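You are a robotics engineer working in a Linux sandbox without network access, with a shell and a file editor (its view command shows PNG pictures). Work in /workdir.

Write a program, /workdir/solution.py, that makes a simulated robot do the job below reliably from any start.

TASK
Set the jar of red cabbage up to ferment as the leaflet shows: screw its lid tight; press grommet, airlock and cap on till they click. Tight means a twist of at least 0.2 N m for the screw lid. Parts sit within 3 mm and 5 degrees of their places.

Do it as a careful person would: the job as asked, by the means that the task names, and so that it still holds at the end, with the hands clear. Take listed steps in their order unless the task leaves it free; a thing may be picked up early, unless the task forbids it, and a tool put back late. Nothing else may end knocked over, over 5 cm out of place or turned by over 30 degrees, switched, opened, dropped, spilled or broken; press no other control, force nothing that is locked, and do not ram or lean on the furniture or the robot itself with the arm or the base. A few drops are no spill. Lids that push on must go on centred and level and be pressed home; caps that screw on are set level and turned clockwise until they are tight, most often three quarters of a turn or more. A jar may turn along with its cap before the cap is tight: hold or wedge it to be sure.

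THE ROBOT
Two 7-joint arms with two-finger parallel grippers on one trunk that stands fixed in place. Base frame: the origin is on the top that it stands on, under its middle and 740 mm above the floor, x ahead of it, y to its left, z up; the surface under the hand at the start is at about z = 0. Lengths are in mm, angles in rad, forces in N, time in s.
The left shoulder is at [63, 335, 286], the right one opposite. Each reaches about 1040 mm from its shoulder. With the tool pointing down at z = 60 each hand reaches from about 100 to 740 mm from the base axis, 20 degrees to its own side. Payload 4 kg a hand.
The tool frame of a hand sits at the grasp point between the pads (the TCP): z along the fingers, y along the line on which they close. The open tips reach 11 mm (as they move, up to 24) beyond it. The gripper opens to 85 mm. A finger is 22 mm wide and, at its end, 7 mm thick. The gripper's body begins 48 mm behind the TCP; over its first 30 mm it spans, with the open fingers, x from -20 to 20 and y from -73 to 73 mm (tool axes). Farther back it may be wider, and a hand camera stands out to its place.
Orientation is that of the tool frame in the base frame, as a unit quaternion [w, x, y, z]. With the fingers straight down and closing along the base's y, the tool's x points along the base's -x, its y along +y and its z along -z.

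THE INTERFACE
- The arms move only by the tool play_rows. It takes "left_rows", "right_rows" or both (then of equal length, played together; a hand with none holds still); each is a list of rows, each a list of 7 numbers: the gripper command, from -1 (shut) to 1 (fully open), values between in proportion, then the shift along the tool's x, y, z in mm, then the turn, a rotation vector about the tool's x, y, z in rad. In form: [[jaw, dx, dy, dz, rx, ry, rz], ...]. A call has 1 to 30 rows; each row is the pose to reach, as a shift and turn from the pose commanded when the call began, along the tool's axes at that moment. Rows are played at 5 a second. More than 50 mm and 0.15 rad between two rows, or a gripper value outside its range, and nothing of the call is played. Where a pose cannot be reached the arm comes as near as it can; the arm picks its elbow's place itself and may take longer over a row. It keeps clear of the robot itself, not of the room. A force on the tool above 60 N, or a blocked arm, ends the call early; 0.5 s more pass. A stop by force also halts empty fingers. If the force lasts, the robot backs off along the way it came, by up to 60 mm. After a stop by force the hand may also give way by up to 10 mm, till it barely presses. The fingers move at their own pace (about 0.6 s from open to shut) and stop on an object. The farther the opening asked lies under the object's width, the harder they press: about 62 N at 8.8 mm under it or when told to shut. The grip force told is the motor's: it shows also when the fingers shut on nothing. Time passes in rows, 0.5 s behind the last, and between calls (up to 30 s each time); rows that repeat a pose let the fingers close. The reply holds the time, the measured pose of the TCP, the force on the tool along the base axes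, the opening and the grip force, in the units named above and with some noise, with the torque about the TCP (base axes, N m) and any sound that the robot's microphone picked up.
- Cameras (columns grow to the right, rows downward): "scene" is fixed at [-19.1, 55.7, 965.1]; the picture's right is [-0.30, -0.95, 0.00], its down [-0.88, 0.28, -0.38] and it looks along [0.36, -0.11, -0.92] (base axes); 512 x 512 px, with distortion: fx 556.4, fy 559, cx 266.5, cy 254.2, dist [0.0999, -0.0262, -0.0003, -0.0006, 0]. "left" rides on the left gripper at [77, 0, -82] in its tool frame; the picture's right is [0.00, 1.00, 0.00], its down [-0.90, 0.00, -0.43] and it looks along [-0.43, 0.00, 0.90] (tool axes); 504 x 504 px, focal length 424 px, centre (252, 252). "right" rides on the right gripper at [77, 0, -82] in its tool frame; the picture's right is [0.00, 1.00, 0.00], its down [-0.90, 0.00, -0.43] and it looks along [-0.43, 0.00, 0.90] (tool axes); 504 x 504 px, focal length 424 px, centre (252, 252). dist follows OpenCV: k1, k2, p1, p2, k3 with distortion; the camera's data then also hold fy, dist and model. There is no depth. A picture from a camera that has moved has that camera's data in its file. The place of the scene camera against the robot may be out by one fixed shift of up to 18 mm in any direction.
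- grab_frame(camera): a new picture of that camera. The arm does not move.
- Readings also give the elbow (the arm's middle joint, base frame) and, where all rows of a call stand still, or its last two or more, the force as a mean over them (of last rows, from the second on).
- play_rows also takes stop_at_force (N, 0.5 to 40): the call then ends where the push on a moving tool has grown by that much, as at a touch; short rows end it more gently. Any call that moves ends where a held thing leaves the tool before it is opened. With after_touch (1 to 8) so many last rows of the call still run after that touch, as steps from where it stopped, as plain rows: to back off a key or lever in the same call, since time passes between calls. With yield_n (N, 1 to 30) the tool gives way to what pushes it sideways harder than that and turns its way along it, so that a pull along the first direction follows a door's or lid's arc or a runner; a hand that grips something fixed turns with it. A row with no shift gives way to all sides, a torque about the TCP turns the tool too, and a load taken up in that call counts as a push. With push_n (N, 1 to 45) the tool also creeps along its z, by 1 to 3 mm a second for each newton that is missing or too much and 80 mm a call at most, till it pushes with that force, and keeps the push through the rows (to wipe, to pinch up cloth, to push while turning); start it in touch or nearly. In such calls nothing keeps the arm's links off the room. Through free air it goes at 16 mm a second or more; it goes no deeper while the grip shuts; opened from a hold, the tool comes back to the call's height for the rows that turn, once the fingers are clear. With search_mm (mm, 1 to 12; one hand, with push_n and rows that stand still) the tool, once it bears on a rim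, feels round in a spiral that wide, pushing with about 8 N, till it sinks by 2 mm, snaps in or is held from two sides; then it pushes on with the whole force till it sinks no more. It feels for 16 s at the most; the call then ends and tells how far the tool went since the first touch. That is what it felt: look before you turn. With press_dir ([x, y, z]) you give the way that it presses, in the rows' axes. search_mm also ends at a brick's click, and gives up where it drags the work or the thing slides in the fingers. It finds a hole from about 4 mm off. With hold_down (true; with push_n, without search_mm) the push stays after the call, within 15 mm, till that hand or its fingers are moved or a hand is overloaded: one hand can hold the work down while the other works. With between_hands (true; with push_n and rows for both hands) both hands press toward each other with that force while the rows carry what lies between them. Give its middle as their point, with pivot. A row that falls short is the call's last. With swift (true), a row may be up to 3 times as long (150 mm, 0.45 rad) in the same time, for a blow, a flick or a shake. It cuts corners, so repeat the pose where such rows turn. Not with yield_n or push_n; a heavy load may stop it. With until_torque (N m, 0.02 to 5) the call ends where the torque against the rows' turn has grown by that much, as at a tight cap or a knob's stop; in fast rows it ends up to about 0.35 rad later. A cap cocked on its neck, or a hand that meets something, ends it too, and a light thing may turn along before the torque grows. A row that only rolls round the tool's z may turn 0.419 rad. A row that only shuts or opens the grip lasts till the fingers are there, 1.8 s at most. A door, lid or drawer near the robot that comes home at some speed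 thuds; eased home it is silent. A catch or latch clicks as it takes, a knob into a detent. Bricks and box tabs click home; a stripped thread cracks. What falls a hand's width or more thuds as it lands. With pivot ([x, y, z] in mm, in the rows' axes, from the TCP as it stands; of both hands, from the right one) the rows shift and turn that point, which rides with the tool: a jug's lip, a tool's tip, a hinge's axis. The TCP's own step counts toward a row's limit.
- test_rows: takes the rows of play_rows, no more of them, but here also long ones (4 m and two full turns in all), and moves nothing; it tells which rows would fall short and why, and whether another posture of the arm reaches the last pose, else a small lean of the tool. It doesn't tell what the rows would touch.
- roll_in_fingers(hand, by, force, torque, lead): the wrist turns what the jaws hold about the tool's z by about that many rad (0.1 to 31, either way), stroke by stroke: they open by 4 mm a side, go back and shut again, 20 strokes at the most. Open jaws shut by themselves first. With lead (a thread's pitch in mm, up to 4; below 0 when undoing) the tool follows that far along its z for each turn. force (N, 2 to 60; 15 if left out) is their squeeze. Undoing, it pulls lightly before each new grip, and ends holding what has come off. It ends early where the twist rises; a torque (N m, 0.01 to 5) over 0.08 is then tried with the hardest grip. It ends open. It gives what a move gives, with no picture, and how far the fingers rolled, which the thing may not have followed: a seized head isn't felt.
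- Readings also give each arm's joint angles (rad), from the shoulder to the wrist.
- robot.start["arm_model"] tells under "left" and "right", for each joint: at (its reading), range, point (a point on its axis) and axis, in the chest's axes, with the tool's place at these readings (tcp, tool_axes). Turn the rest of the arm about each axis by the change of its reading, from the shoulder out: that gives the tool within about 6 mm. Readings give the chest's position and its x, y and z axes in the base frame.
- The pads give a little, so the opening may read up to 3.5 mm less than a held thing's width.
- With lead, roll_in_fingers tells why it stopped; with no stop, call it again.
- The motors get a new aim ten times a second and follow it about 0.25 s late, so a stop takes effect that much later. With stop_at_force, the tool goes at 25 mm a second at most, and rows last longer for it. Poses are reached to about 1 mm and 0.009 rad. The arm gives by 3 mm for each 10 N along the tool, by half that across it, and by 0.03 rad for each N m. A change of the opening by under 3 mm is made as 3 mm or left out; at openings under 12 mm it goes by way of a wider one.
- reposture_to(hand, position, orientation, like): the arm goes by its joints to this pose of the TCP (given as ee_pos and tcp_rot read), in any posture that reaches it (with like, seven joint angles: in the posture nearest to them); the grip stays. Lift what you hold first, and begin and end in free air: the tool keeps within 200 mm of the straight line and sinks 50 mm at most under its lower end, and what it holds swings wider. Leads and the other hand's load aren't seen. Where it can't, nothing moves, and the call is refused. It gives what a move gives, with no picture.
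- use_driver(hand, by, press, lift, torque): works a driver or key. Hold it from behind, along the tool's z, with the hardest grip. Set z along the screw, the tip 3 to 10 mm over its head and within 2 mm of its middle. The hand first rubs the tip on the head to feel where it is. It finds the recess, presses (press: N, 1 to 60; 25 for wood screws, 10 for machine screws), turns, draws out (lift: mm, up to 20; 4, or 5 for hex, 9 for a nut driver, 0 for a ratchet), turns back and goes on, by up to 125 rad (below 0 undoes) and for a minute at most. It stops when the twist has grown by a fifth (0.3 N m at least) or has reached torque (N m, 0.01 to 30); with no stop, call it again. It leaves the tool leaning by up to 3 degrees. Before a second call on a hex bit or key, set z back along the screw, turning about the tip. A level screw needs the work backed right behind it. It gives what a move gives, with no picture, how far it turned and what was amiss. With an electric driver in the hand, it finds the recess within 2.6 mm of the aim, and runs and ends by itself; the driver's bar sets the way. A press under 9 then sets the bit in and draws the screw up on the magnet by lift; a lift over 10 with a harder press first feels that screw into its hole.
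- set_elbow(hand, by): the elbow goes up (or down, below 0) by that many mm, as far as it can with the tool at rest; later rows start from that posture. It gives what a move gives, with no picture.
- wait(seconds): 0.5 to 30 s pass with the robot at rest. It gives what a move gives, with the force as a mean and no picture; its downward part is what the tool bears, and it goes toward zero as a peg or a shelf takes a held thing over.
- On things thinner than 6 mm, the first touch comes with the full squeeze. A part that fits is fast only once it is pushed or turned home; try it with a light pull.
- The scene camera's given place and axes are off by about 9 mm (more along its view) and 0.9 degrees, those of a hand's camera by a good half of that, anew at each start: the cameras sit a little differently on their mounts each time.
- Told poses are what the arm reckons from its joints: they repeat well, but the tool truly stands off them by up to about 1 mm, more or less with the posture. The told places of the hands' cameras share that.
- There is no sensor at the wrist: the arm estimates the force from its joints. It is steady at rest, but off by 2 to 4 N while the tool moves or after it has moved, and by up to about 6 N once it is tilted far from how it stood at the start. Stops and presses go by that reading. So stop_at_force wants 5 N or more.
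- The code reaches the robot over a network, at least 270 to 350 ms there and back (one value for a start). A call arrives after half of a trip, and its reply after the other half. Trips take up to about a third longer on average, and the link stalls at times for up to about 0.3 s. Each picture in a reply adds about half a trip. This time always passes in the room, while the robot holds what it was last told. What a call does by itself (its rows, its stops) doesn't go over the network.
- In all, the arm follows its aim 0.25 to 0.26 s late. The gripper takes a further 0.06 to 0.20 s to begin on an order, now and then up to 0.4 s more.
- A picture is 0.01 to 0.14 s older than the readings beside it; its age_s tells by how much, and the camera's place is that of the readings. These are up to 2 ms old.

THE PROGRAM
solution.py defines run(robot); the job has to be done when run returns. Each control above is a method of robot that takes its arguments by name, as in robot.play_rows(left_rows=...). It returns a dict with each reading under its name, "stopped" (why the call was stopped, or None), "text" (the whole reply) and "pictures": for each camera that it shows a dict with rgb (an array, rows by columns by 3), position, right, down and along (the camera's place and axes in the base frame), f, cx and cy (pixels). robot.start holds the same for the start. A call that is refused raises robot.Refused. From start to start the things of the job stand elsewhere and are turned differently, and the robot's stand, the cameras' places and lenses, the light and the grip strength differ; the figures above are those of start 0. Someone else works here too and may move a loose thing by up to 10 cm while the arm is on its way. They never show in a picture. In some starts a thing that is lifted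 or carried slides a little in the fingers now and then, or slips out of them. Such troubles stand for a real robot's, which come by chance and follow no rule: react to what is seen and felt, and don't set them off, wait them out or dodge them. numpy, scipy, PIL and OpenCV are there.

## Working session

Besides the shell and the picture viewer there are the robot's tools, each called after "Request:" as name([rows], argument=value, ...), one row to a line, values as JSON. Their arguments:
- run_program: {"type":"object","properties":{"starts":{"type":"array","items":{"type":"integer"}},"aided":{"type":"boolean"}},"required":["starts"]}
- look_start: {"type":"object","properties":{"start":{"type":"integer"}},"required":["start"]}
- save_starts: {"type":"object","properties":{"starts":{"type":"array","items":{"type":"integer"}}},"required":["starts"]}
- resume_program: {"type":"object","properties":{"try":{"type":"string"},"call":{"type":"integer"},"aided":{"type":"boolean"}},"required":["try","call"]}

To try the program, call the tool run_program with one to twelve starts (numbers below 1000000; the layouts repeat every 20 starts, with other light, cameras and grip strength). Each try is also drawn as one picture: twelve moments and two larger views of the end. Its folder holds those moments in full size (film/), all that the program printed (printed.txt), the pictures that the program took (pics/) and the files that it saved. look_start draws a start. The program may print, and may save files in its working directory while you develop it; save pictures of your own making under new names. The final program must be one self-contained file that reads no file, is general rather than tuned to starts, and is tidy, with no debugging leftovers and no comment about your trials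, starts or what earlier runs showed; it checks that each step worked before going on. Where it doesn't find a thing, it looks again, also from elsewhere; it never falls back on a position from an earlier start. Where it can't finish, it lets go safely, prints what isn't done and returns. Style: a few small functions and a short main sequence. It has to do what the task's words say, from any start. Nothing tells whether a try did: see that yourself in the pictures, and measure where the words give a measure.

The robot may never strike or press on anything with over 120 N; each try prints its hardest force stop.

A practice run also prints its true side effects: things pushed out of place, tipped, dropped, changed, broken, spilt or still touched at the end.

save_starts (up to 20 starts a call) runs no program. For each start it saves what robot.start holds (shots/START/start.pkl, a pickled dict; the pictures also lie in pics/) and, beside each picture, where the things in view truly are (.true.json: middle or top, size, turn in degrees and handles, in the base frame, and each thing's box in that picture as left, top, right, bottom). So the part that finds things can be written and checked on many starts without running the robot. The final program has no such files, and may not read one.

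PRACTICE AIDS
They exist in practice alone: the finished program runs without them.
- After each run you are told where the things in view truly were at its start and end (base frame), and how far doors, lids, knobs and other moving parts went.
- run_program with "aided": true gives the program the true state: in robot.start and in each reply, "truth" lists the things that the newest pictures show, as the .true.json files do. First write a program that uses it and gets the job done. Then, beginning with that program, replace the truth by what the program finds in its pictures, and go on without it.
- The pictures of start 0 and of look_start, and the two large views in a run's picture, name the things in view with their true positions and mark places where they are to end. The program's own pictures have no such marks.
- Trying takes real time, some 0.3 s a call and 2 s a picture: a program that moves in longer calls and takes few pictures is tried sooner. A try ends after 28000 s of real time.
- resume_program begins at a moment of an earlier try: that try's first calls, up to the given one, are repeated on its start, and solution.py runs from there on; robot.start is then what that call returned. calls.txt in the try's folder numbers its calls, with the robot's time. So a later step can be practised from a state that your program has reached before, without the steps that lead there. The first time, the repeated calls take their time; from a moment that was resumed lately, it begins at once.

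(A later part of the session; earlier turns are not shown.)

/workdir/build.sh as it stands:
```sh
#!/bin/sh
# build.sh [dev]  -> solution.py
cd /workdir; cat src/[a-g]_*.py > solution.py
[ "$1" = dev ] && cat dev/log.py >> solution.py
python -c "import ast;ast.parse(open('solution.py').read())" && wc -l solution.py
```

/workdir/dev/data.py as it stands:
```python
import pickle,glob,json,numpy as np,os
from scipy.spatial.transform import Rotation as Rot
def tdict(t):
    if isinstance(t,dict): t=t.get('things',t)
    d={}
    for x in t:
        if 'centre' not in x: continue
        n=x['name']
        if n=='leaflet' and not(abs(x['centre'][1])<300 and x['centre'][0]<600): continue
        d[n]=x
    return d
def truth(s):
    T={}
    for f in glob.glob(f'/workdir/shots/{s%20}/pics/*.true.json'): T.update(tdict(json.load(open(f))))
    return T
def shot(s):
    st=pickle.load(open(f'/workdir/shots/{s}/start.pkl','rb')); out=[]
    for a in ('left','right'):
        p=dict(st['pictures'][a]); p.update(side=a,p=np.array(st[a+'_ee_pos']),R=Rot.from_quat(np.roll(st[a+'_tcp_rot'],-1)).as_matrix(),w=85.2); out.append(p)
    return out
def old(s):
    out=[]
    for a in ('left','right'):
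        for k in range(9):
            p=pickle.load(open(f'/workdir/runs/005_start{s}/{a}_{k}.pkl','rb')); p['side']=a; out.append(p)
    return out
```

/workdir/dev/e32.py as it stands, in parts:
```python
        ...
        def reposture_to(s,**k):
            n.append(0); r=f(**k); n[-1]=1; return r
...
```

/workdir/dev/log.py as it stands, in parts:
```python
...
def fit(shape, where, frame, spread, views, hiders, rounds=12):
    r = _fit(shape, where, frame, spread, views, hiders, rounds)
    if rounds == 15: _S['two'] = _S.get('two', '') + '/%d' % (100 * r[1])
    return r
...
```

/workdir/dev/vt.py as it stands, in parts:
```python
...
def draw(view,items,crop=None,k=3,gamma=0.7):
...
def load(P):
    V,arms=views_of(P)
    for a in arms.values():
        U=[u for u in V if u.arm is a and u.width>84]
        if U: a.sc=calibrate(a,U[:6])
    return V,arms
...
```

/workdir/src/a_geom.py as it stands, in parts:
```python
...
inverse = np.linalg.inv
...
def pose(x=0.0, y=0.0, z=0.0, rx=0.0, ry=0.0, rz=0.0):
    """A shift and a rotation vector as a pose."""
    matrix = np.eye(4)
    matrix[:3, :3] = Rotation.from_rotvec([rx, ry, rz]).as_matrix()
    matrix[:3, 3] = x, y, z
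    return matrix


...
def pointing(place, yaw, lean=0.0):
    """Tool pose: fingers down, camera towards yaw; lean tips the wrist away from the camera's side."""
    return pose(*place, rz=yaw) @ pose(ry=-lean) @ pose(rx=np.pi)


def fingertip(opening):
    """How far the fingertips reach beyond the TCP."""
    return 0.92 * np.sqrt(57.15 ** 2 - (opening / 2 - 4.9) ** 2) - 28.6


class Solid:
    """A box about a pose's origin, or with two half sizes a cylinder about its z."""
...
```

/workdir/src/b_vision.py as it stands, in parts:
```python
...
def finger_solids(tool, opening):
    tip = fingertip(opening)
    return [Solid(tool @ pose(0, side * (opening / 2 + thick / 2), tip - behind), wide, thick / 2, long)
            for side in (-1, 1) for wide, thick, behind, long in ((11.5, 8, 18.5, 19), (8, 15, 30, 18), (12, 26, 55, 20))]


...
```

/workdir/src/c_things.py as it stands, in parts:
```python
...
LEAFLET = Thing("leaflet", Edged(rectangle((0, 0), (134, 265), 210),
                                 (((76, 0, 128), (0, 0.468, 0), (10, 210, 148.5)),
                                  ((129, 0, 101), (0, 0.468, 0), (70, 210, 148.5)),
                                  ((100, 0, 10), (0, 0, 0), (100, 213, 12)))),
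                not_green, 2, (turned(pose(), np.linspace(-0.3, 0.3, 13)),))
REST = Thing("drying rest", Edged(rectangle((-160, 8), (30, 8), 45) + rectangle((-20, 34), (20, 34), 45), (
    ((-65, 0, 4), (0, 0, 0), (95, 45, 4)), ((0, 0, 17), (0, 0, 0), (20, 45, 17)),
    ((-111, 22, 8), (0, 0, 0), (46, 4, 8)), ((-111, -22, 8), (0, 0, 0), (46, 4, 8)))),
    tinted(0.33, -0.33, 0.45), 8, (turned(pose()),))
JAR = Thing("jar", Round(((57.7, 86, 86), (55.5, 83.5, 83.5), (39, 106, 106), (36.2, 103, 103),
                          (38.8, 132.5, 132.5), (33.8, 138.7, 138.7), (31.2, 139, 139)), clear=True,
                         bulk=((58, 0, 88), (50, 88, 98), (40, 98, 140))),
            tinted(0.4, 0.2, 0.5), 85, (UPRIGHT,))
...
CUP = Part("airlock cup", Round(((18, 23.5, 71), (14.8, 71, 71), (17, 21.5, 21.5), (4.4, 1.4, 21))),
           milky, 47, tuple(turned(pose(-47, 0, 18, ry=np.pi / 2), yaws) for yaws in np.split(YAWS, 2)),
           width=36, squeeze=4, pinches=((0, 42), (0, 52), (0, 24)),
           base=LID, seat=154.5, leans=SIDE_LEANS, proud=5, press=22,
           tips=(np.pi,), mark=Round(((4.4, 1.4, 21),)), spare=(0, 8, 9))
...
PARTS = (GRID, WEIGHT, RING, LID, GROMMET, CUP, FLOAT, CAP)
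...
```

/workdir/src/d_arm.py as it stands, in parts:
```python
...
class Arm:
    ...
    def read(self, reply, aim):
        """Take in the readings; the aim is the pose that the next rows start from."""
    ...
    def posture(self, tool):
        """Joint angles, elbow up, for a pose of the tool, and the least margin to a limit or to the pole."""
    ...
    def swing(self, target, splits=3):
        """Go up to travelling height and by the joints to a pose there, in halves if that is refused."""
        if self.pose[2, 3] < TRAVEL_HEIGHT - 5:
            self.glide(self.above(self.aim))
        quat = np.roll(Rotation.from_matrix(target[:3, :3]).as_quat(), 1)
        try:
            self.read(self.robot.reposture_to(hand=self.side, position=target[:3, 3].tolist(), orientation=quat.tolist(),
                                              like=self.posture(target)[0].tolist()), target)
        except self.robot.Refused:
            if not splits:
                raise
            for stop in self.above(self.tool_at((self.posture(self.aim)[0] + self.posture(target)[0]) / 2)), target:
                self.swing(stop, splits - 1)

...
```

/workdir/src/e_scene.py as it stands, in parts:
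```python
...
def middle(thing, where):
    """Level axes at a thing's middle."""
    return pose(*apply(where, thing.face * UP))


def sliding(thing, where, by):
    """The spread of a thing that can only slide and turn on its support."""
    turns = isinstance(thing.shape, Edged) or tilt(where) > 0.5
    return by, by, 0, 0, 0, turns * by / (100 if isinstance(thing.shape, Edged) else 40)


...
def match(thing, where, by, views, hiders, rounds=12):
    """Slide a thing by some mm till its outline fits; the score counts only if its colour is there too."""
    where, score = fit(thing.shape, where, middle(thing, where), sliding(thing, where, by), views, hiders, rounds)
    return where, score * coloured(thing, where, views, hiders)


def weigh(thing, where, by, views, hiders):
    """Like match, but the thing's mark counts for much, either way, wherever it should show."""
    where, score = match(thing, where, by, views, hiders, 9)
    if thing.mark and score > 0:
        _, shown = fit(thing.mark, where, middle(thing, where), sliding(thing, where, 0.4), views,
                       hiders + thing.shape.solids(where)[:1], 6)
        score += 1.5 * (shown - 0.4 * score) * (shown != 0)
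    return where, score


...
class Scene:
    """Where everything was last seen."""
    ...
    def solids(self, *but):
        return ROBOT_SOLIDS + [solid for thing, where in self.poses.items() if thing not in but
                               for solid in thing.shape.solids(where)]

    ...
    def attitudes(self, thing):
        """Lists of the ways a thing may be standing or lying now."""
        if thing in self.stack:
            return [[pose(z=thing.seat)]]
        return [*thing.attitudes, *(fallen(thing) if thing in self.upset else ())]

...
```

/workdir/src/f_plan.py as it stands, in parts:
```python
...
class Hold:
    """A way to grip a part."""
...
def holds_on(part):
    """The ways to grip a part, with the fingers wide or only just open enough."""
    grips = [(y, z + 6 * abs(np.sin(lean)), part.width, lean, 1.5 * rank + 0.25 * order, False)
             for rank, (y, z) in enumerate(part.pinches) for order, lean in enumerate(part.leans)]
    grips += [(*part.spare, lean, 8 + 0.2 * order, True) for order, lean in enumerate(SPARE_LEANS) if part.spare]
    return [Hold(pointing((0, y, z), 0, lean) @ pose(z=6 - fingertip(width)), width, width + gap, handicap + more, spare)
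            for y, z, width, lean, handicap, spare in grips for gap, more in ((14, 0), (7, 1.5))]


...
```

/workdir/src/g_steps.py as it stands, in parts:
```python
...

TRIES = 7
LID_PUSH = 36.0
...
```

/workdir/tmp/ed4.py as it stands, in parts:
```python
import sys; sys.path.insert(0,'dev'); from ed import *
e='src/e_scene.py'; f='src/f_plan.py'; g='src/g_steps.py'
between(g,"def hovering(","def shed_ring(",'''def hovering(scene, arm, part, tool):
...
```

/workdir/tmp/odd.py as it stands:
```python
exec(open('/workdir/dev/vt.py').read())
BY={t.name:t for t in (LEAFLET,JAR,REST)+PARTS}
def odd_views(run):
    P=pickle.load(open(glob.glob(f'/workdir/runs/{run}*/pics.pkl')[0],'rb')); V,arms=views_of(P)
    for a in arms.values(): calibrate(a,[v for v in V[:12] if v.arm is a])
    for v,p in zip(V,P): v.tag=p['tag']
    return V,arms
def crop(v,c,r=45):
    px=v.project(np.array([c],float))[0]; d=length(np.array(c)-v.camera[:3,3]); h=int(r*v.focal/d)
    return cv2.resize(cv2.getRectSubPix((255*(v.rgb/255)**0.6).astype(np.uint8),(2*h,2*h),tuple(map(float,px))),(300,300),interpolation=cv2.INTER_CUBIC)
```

```bash
cd /workdir && grep -a -n "attitude\|!!\|search airlock cup\|plan" runs/057_start108/log.txt | cut -c1-200 | tail -30; cat tmp/u32.py | head -50; cat dev/vt.py
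```

```text
27: 29    80 search airlock cup (array([171.6,  65.8,  18. ]), 90)  54 0 42 13
38: 29    80 search airlock cup (array([171.4,  65.6,  18. ]), 90)  58 0 44
42: 29    80 plan left lean 0.00 open 26 handicap 0.0 tool z [ -0.  -0. -10.]
71: 53   176 plan right lean 0.00 open 38 handicap 0.0 tool z [  0.   0. -10.]
101: 78   244 plan right lean 0.00 open 19 handicap 0.0 tool z [  0.  -0. -10.]
148:118   335 plan left lean 0.00 open 54 handicap 0.0 tool z [  0.  -0. -10.]
228:190   543 plan right lean 0.00 open 40 handicap 0.0 tool z [  0.  -0. -10.]
278:230   640 plan right lean 1.25 open 50 handicap 0.25 tool z [-0.3 -3.1 -9.5]
282:234   659 attitude airlock cup 90.0 err [ 0.8 -0.9  0. ] true [171.0, 66.0, 18.0] tilt 90
292:241   675 !! set_on it slipped out of the fingers
315:271   764 search airlock cup (array([176. , 120.9,  35.5]), 0)  11 11 57 3 0 0 0 0
319:271   764 plan right lean 3.14 open 23 handicap 8.0 tool z [ -0.   0. -10.]
322:274   811 attitude airlock cup 90.0 err [ 22.7 -15.9 -18. ] true [176.0, 121.0, 36.0] tilt 180
323:274   811 !! take it lies another way
326:275   816 plan right lean 1.00 open 50 handicap 0.0 tool z [ 5.4  0.1 -8.4]
330:279   844 attitude airlock cup 90.0 err [ 12.7 -85.9 -18. ] true [186.0, 191.0, 36.0] tilt 180
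332:279   844 !! take the airlock cup is not where it was
355:309   937 search airlock cup (array([186. , 190.7,  35.5]), 0)  6 11 56 0 0 0 0 2
359:309   937 plan right lean 3.14 open 23 handicap 8.0 tool z [  0.  -0. -10.]
362:312   985 attitude airlock cup 180.0 err [ 0.3  0.2 -0.5] true [186.0, 191.0, 36.0] tilt 180
419:357  1099 plan right lean 0.00 open 36 handicap 0.0 tool z [  0.   0. -10.]
458:386  1175 plan right lean 0.00 open 57 handicap 0.0 tool z [  0.  -0. -10.]
exec(open('/workdir/tmp/odd.py').read())
from multiprocessing import Pool
deg=lambda W:int(round(np.degrees(np.arccos(np.clip(W[2,2],-1,1)))))
def one(run):
    P=pickle.load(open(glob.glob(f'/workdir/runs/{run}*/pics.pkl')[0],'rb')); V,arms=views_of(P)
    for a in arms.values(): calibrate(a,[v for v in V[:12] if v.arm is a])
    T={}; [T.update(v.truth) for v in V[:12]]
    S=Scene.__new__(Scene); S.poses={}; S.stack=[JAR]; S.misses=[]; S.upset=set(); t0=time.time()
    S.search(LEAFLET,V[:12]); S.search(JAR,V[:12]); S.search(REST,V[:12])
    for p in PARTS:
        if TN[p.name] in T and (T[TN[p.name]]['tilt']<3 or p is CUP): S.search(p,V[:12])
    [S.true_up(a,V[:12]) for a in arms.values()]
    S.upset=set(PARTS); S.search_all(V[:12]); out=[run+' %.0fs'%(time.time()-t0)]
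    for p in PARTS:
        t=T.get(TN[p.name])
        if not t or p is RING: continue
        if p not in S.poses: out.append(p.name+' NOT FOUND'); continue
        s='  %-12s true %3d survey %3d e%.0f |'%(p.name,t['tilt'],deg(S.poses[p]),length(err(p,S.poses[p],T))); W=S.poses[p]
        for i,(v,q) in enumerate(zip(V,P)):
            if i<12: continue
            if not(q.get('tag')==p.name and i%2==0 or 'fits' in q and q['load'] is None and p.name not in q['stack'] and q['fits'][0][0]==p.name): continue
            for start in (W,pose(*t['centre'][:2])@p.attitudes[0][0])[:1+('tag' in q)]:
                S.poses[p]=start
                try: S.check_attitude(p,v)
                except Trouble: s+='!'
                s+='%d e%.0f,'%(deg(S.poses[p]),length(err(p,S.poses[p],v.truth)))
            s+=' '
        S.poses[p]=W; out.append(s)
    return '\n'.join(out)
if __name__=='__main__':
    with Pool(2) as p:
        for r in p.imap(one,sys.argv[1:]): print(r,flush=True)
import sys,time; sys.path.insert(0,'/workdir/dev')
from data import *; from sheet import *
for f in ('a_geom','b_vision','c_things','d_arm','e_scene'): exec(open(f'/workdir/src/{f}.py').read())
np.set_printoptions(suppress=True,precision=2,linewidth=160)
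NOM=np.eye(4); a=np.arcsin(0.4305); NOM[:3]=np.column_stack([[0,1,0],[-np.cos(a),0,-np.sin(a)],[-np.sin(a),0,np.cos(a)],[77,0,-81.5]])
class FakeArm:
    def __init__(s): s.told_mount=NOM.copy(); s.mount=NOM.copy()
def views_of(P,arms=None):
    arms=arms or {'left':FakeArm(),'right':FakeArm()}; V=[]
    for p in P:
        A=arms[p['side']]; A.width=float(p['w']); A.pose=np.eye(4); A.pose[:3,:3]=p['R']; A.pose[:3,3]=p['p']
        v=View(A,p); v.rgb=p['rgb']; v.width=A.width; v.truth=tdict(p['truth']) if p.get('truth') else {}; V.append(v)
    return V,arms
def draw(view,items,crop=None,k=3,gamma=0.7):
    im=(255*(view.rgb/255)**gamma).astype(np.uint8); im=cv2.resize(im,None,fx=k,fy=k,interpolation=cv2.INTER_CUBIC); allp=[]
    for shape,where,hid in items:
        px=trace(shape,where,where,view,hid)[0]; allp.append(px)
        for q in px: cv2.circle(im,tuple(np.round((q+0.5)*k-0.5).astype(int)),1,(255,0,255) if k<5 else (255,255,0),-1)
    allp=np.vstack(allp)
    if crop and len(allp):
        c=(allp.min(0)+allp.max(0))/2*k; h=int((allp.max(0)-allp.min(0)).max()/2*k*crop)+10
        im=cv2.getRectSubPix(im,(2*h,2*h),(float(c[0]),float(c[1])))
    return im
def load(P):
    V,arms=views_of(P)
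    for a in arms.values():
        U=[u for u in V if u.arm is a and u.width>84]
        if U: a.sc=calibrate(a,U[:6])
    return V,arms
TN={'leaflet':'leaflet','drying rest':'drying rest','jar':'jar of red cabbage','press grid':'press grid','weight':'stoneware weight','sealing ring':'sealing ring','screw lid':'screw lid','grommet':'grommet','airlock cup':'airlock cup','float':'float','airlock cap':'airlock cap'}
MID={'leaflet':(96.5,0,133),'drying rest':(-65,0,17),'jar':(0,0,70),'press grid':(0,0,15.5),'weight':(0,0,12.5),'sealing ring':(0,0,3.2),'screw lid':(0,0,22),'grommet':(0,0,9),'airlock cup':(0,0,35.5),'float':(0,0,17),'airlock cap':(0,0,7.5)}
def err(thing,W,T): return apply(W,np.array(MID[thing.name],float))-T[TN[thing.name]]['centre'] if TN[thing.name] in T else np.full(3,np.nan)
```

```bash
cd /workdir && cat > tmp/u40.py <<'EOF'
exec(open('/workdir/dev/vt.py').read())
P=pickle.load(open('/workdir/runs/057_start108/pics.pkl','rb')); V,arms=load(P)
TH={t.name:t for t in (LEAFLET,JAR,REST)+PARTS}
ims=[]
for i,(v,q) in enumerate(zip(V,P)):
    if q['n'] in (234,274,279,312):
        S=Scene.__new__(Scene); S.poses={TH[k]:w for k,w in q['poses'].items()}; S.stack=[TH[k] for k in q['stack']]; S.upset={CUP} if q['n']>240 else set()
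        now,hiders=S.poses[CUP],S.hiders(CUP); place=pose(*middle(CUP,now)[:2,3])
        ways=[weigh(CUP,way,6,[v],hiders) for way in [now]+[place@way for ways in S.attitudes(CUP) for way in ways[::2]]]
        print(i,q['n'],[ '%.2f'%w[1] for w in ways], v.truth.get('airlock cup',{}).get('centre'))
        ims.append(draw(v,[(CUP.shape,ways[0][0],hiders)],None,1))
cv2.imwrite('/workdir/tmp/m.png',np.vstack([np.hstack(ims[:2]),np.hstack(ims[2:])])[...,::-1])
EOF
python tmp/u40.py
```

```text
45 234 ['0.62', '0.00', '0.00', '0.62', '0.62', '0.13', '0.06', '0.21', '0.39', '0.18', '0.18', '0.02', '0.00'] [171.0, 66.0, 18.0]
59 274 ['0.72', '0.10', '0.00', '0.00', '0.10', '0.05', '0.05', '0.00', '0.00', '0.15', '0.00', '0.00', '0.00', '0.72'] [176.0, 121.0, 36.0]
60 279 ['0.00', '0.00', '0.00', '0.00', '0.00', '0.00', '0.00', '0.00', '0.00', '0.00', '0.00', '0.00', '0.00', '0.00'] [186.0, 191.0, 36.0]
73 312 ['0.76', '0.00', '0.00', '0.00', '0.13', '0.00', '0.00', '0.45', '0.06', '0.05', '0.00', '0.00', '0.12', '0.76'] [186.0, 191.0, 36.0]
```

View /workdir/tmp/m.png

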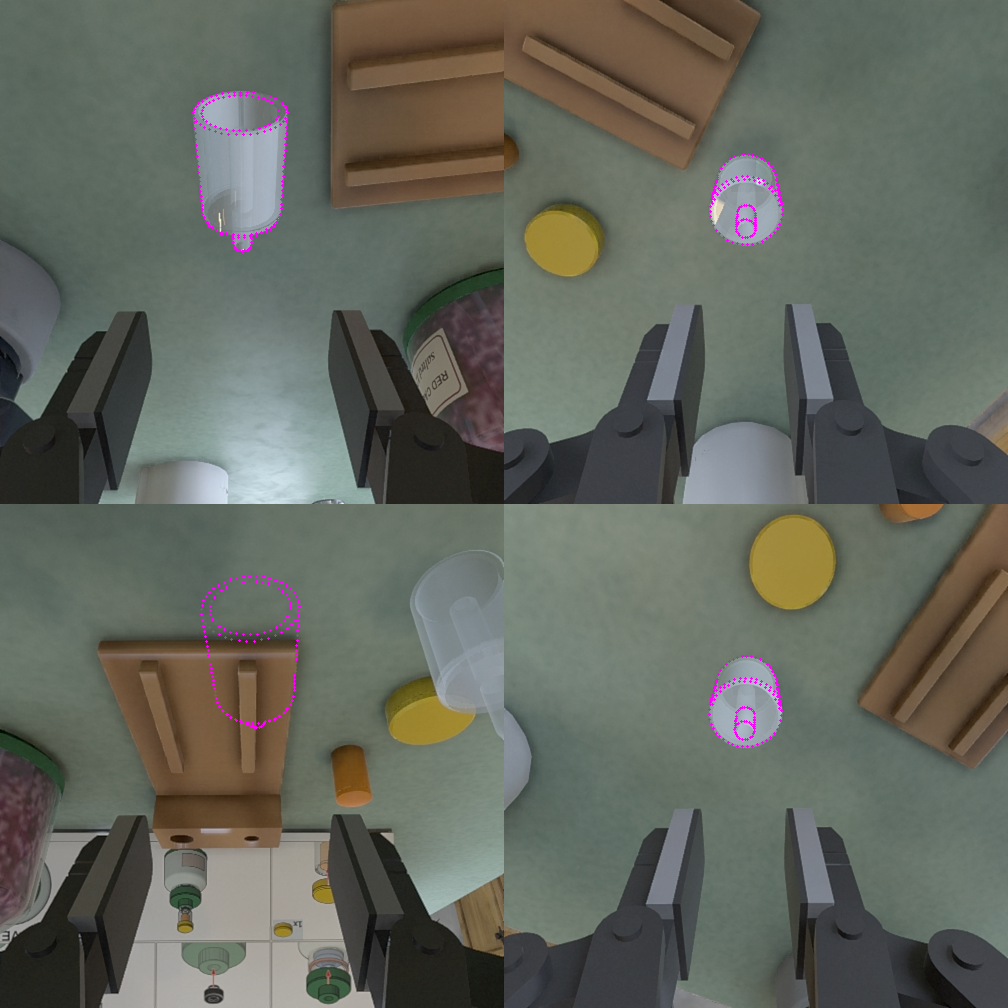

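```bash
cd /workdir && cat > tmp/u41.py <<'EOF'
exec(open('/workdir/dev/vt.py').read())
P=pickle.load(open('/workdir/runs/057_start108/pics.pkl','rb')); V,arms=load(P)
TH={t.name:t for t in (LEAFLET,JAR,REST)+PARTS}
v,q=V[59],P[59]
S=Scene.__new__(Scene); S.poses={TH[k]:w for k,w in q['poses'].items()}; S.stack=[TH[k] for k in q['stack']]; S.upset={CUP}
m0=v.arm.mount.copy(); rng=np.random.default_rng(1)
for k in range(8):
    v.arm.mount=inverse(pose(0,0,0,*(rng.normal(size=3)*0.006)))@m0
    now,hiders=S.poses[CUP],S.hiders(CUP); place=pose(*middle(CUP,now)[:2,3]); out=[]
    for way in [now]+[place@way for ways in S.attitudes(CUP) for way in ways[::2]]:
        where,score=match(CUP,way,6,[v],hiders,9)
        shown=fit(CUP.mark,where,middle(CUP,where),sliding(CUP,where,0.4),[v],hiders+CUP.shape.solids(where)[:1],6)[1] if score>0 else 0
        out.append('%d/%d'%(100*score,100*shown))
    print(' '.join(out))
EOF
python tmp/u41.py
```

```text
64/31 0/0 0/0 0/0 14/2 12/0 14/0 29/40 0/0 30/1 0/0 0/0 0/0 64/31
60/30 18/1 0/0 0/0 14/2 12/1 14/0 29/49 0/0 31/0 0/0 0/0 0/0 60/30
63/30 19/1 0/0 0/0 12/1 12/0 14/0 0/0 0/0 20/0 0/0 0/0 0/0 63/30
65/30 29/1 0/0 0/0 14/2 12/0 14/0 19/33 0/0 20/1 0/0 0/0 0/0 65/30
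63/30 18/0 0/0 0/0 15/2 12/0 14/0 0/0 0/0 20/0 0/0 0/0 0/0 63/30
65/30 19/1 0/0 0/0 14/2 12/0 14/0 26/49 0/0 30/1 0/0 0/0 0/0 65/30
63/30 18/1 0/0 0/0 14/2 12/0 14/0 0/0 0/0 30/1 0/0 0/0 0/0 63/30
62/30 0/0 0/0 0/0 11/1 12/0 14/0 30/40 0/0 20/0 0/0 0/0 0/0 62/30
```

```bash
cd /workdir && nproc && cat tmp/odd.py | head -20 && R="048 049 050 051 047_start100 047_start105 057_start106 057_start107" && (time python tmp/u32.py $R > tmp/u32_before.txt 2>&1) 2>&1 | tail -3; cat tmp/u32_before.txt
```

```text
2
exec(open('/workdir/dev/vt.py').read())
BY={t.name:t for t in (LEAFLET,JAR,REST)+PARTS}
def odd_views(run):
    P=pickle.load(open(glob.glob(f'/workdir/runs/{run}*/pics.pkl')[0],'rb')); V,arms=views_of(P)
    for a in arms.values(): calibrate(a,[v for v in V[:12] if v.arm is a])
    for v,p in zip(V,P): v.tag=p['tag']
    return V,arms
def crop(v,c,r=45):
    px=v.project(np.array([c],float))[0]; d=length(np.array(c)-v.camera[:3,3]); h=int(r*v.focal/d)
    return cv2.resize(cv2.getRectSubPix((255*(v.rgb/255)**0.6).astype(np.uint8),(2*h,2*h),tuple(map(float,px))),(300,300),interpolation=cv2.INTER_CUBIC)
real	0m47.624s
user	1m32.875s
sys	0m1.279s
multiprocessing.pool.RemoteTraceback: 
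"""
Traceback (most recent call last):
  File "/workdir/tmp/u32.py", line 13, in one
    S.upset=set(PARTS); S.search_all(V[:12]); out=[run+' %.0fs'%(time.time()-t0)]
                        ~~~~~~~~~~~~^^^^^^^^
  File "<string>", line 182, in search_all
  File "<string>", line 159, in search
AttributeError: 'Scene' object has no attribute 'bounds'
"""

The above exception was the direct cause of the following exception:

Traceback (most recent call last):
  File "/workdir/tmp/u32.py", line 32, in <module>
    for r in p.imap(one,sys.argv[1:]): print(r,flush=True)
             ~~~~~~^^^^^^^^^^^^^^^^^^
AttributeError: 'Scene' object has no attribute 'bounds'
```

```bash
cd /workdir && sed -i 's/S.upset=set(); t0/S.upset=set(); S.bounds=(-480,500); t0/' tmp/u32.py && R="048 049 050 051 047_start100 047_start105 057_start106 057_start107" && python tmp/u32.py $R > tmp/u32_before.txt 2>&1; python - <<'EOF'
import sys; sys.path.insert(0,'dev'); from ed import *
sub('src/e_scene.py',"score += 1.5 * (shown - 0.4 * score) * (shown != 0)","score += 1.5 * (min(shown, score) - 0.4 * score) * (shown != 0)")
EOF
python tmp/u32.py $R > tmp/u32_after.txt 2>&1; echo done
```

```text
Still running in the background as job /tmp/bash_jobs.1000/bff0ecc0a909 (pid 10465).
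```

```bash
cd /workdir && diff <(sed 's/ [0-9]*s$//' tmp/u32_before.txt) <(sed 's/ [0-9]*s$//' tmp/u32_after.txt); echo; cat tmp/u32_after.txt | cut -c1-150
```

```text
29c29
<   grommet      true  90 survey  55 e1 |55 e1,0 e24, !90 e2,!90 e1, 
---
>   grommet      true  90 survey  90 e1 |90 e1,0 e24, 90 e2,!90 e1, 

048 124s
  press grid   true   0 survey   0 e2 |
  weight       true  24 survey  18 e2 |18 e2,0 e14, 18 e2,0 e11, 18 e1,0 e12, 
  screw lid    true 180 survey 180 e2 |180 e1,!180 e1, 180 e1,!180 e1, 180 e1,!180 e1, 
  grommet      true 180 survey 180 e1 |180 e1,!180 e1, !90 e7,!90 e7, 180 e1,0 e3, 
  airlock cup  true  90 survey  90 e1 |
  float        true  90 survey  90 e1 |!90 e5,!90 e1, !90 e6,!90 e1, 90 e1,!90 e1, 
  airlock cap  true 180 survey 180 e1 |180 e1,!180 e1, 180 e1,!180 e1, 180 e1,!180 e1, 
049 142s
  press grid   true   0 survey   0 e1 |
  weight       true   0 survey   0 e1 |
  screw lid    true   0 survey   0 e1 |
  grommet      true  55 survey  55 e2 |55 e2,0 e25, 55 e2,!55 e2, 55 e1,!55 e1, 
  airlock cup  true  90 survey  90 e2 |
  float        true  89 survey  90 e4 |
  airlock cap  true 180 survey 180 e1 |180 e1,!180 e1, 180 e1,!180 e1, 180 e1,!180 e1, 
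050 141s
  press grid   true 133 survey   0 e3 |0 e3,0 e2, 0 e3,0 e2, 0 e7,0 e7, 
  weight       true   0 survey   0 e2 |
  screw lid    true   0 survey   0 e1 |
  grommet      true  90 survey  90 e2 |90 e1,!90 e1, 90 e1,!90 e1, 90 e1,!90 e2, 
  airlock cup  true  90 survey  90 e1 |
  float        true  89 survey  90 e911 |
  airlock cap  true 180 survey 180 e2 |180 e1,!180 e1, 180 e1,!180 e1, 180 e2,!180 e2, 
051 146s
  press grid   true   0 survey   0 e1 |
  weight       true   0 survey   0 e1 |
  screw lid    true   0 survey   0 e1 |
  grommet      true  90 survey  90 e1 |90 e1,0 e24, 90 e2,!90 e1, 
  airlock cup  true  90 survey  90 e2 |
  float        true  89 survey  90 e2 |90 e2,!90 e1, 90 e1,!90 e1, 90 e1,!90 e1, 
  airlock cap  true 180 survey 180 e1 |!0 e4,0 e4, 180 e1,!180 e1, 180 e1,!180 e1, 
047_start100 124s
047_start105 137s
057_start106 162s
  press grid   true   0 survey   0 e2 |0 e1, 0 e1, 
  weight       true   0 survey   0 e1 |0 e1, 0 e2, 
  screw lid    true   0 survey   0 e1 |0 e1, 0 e2, 
  grommet      true   0 survey   0 e1 |0 e1, 0 e0, 
  airlock cup  true  90 survey  90 e1 |90 e3, 90 e3, 
  float        true   0 survey   0 e2 |0 e2, !180 e1, 
  airlock cap  true   0 survey   0 e2 |0 e1, 0 e1, 
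057_start107 169s
  press grid   true   0 survey   0 e1 |0 e1, 0 e1, 
  weight       true   0 survey   0 e1 |0 e2, 0 e1, 
  screw lid    true   0 survey   0 e1 |0 e1, 0 e1, 
  grommet      true   0 survey   0 e1 |0 e1, 0 e1, 
  airlock cup  true  90 survey  90 e1 |90 e1, 90 e2, 
  float        true   0 survey   0 e0 |0 e1, 0 e1, 
  airlock cap  true   0 survey   0 e1 |0 e2, 0 e2, 
```

```bash
cd /workdir && sed -i 's/^TRIES = 7/TRIES = 9/' src/g_steps.py && ./build.sh && awk 'length>120{print FILENAME": "FNR": "length}' src/*.py; python -m pyflakes solution.py 2>&1 | head; python - <<'EOF'
import ast,re,collections
s=open('solution.py').read(); t=ast.parse(s)
names=[n.name for n in ast.walk(t) if isinstance(n,(ast.FunctionDef,ast.ClassDef))]+[x.id for n in t.body if isinstance(n,ast.Assign) for y in n.targets for x in ast.walk(y) if isinstance(x,ast.Name)]
for n in names:
    if len(re.findall(r'\b'+n+r'\b',s))<2: print('unused',n)
L=sorted(((n.end_lineno-n.lineno+1,n.name) for n in ast.walk(t) if isinstance(n,ast.FunctionDef)),reverse=True); print(len(L),L[:10])
EOF
```

```text
1328 solution.py
src/b_vision.py: 82: 122
src/d_arm.py: 123: 121
src/f_plan.py: 78: 121
python3.13: No module named pyflakes
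unused run
133 [(33, 'inspect'), (28, 'align'), (22, 'set_on'), (21, 'take'), (19, 'survey'), (19, 'hand_over'), (18, 'plan_hand_over'), (18, 'likely_poses'), (17, 'screw'), (17, 'press')]
```

```bash
cd /workdir && python - <<'EOF'
import sys; sys.path.insert(0,'dev'); from ed import *
sub('src/b_vision.py','''    return [Solid(tool @ pose(0, side * (opening / 2 + thick / 2), tip - behind), wide, thick / 2, long)
            for side in (-1, 1) for wide, thick, behind, long in ((11.5, 8, 18.5, 19), (8, 15, 30, 18), (12, 26, 55, 20))]''',
'''    return [Solid(tool @ pose(0, side * (opening / 2 + thick / 2), tip - behind), wide, thick / 2, long)
            for side in (-1, 1)
            for wide, thick, behind, long in ((11.5, 8, 18.5, 19), (8, 15, 30, 18), (12, 26, 55, 20))]''')
sub('src/d_arm.py','''            self.read(self.robot.reposture_to(hand=self.side, position=target[:3, 3].tolist(), orientation=quat.tolist(),
                                              like=self.posture(target)[0].tolist()), target)''',
'''            self.read(self.robot.reposture_to(hand=self.side, position=target[:3, 3].tolist(),
                                              orientation=quat.tolist(), like=self.posture(target)[0].tolist()), target)''')
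sub('src/f_plan.py','''    return [Hold(pointing((0, y, z), 0, lean) @ pose(z=6 - fingertip(width)), width, width + gap, handicap + more, spare)
            for y, z, width, lean, handicap, spare in grips for gap, more in ((14, 0), (7, 1.5))]''',
'''    return [Hold(pointing((0, y, z), 0, lean) @ pose(z=6 - fingertip(width)), width, width + gap, cost + more, spare)
            for y, z, width, lean, cost, spare in grips for gap, more in ((14, 0), (7, 1.5))]''')
EOF
awk 'length>120{print FILENAME": "FNR": "length}' src/*.py; ./build.sh dev; cp -r src tmp/src_058
```

```text
1450 solution.py
```

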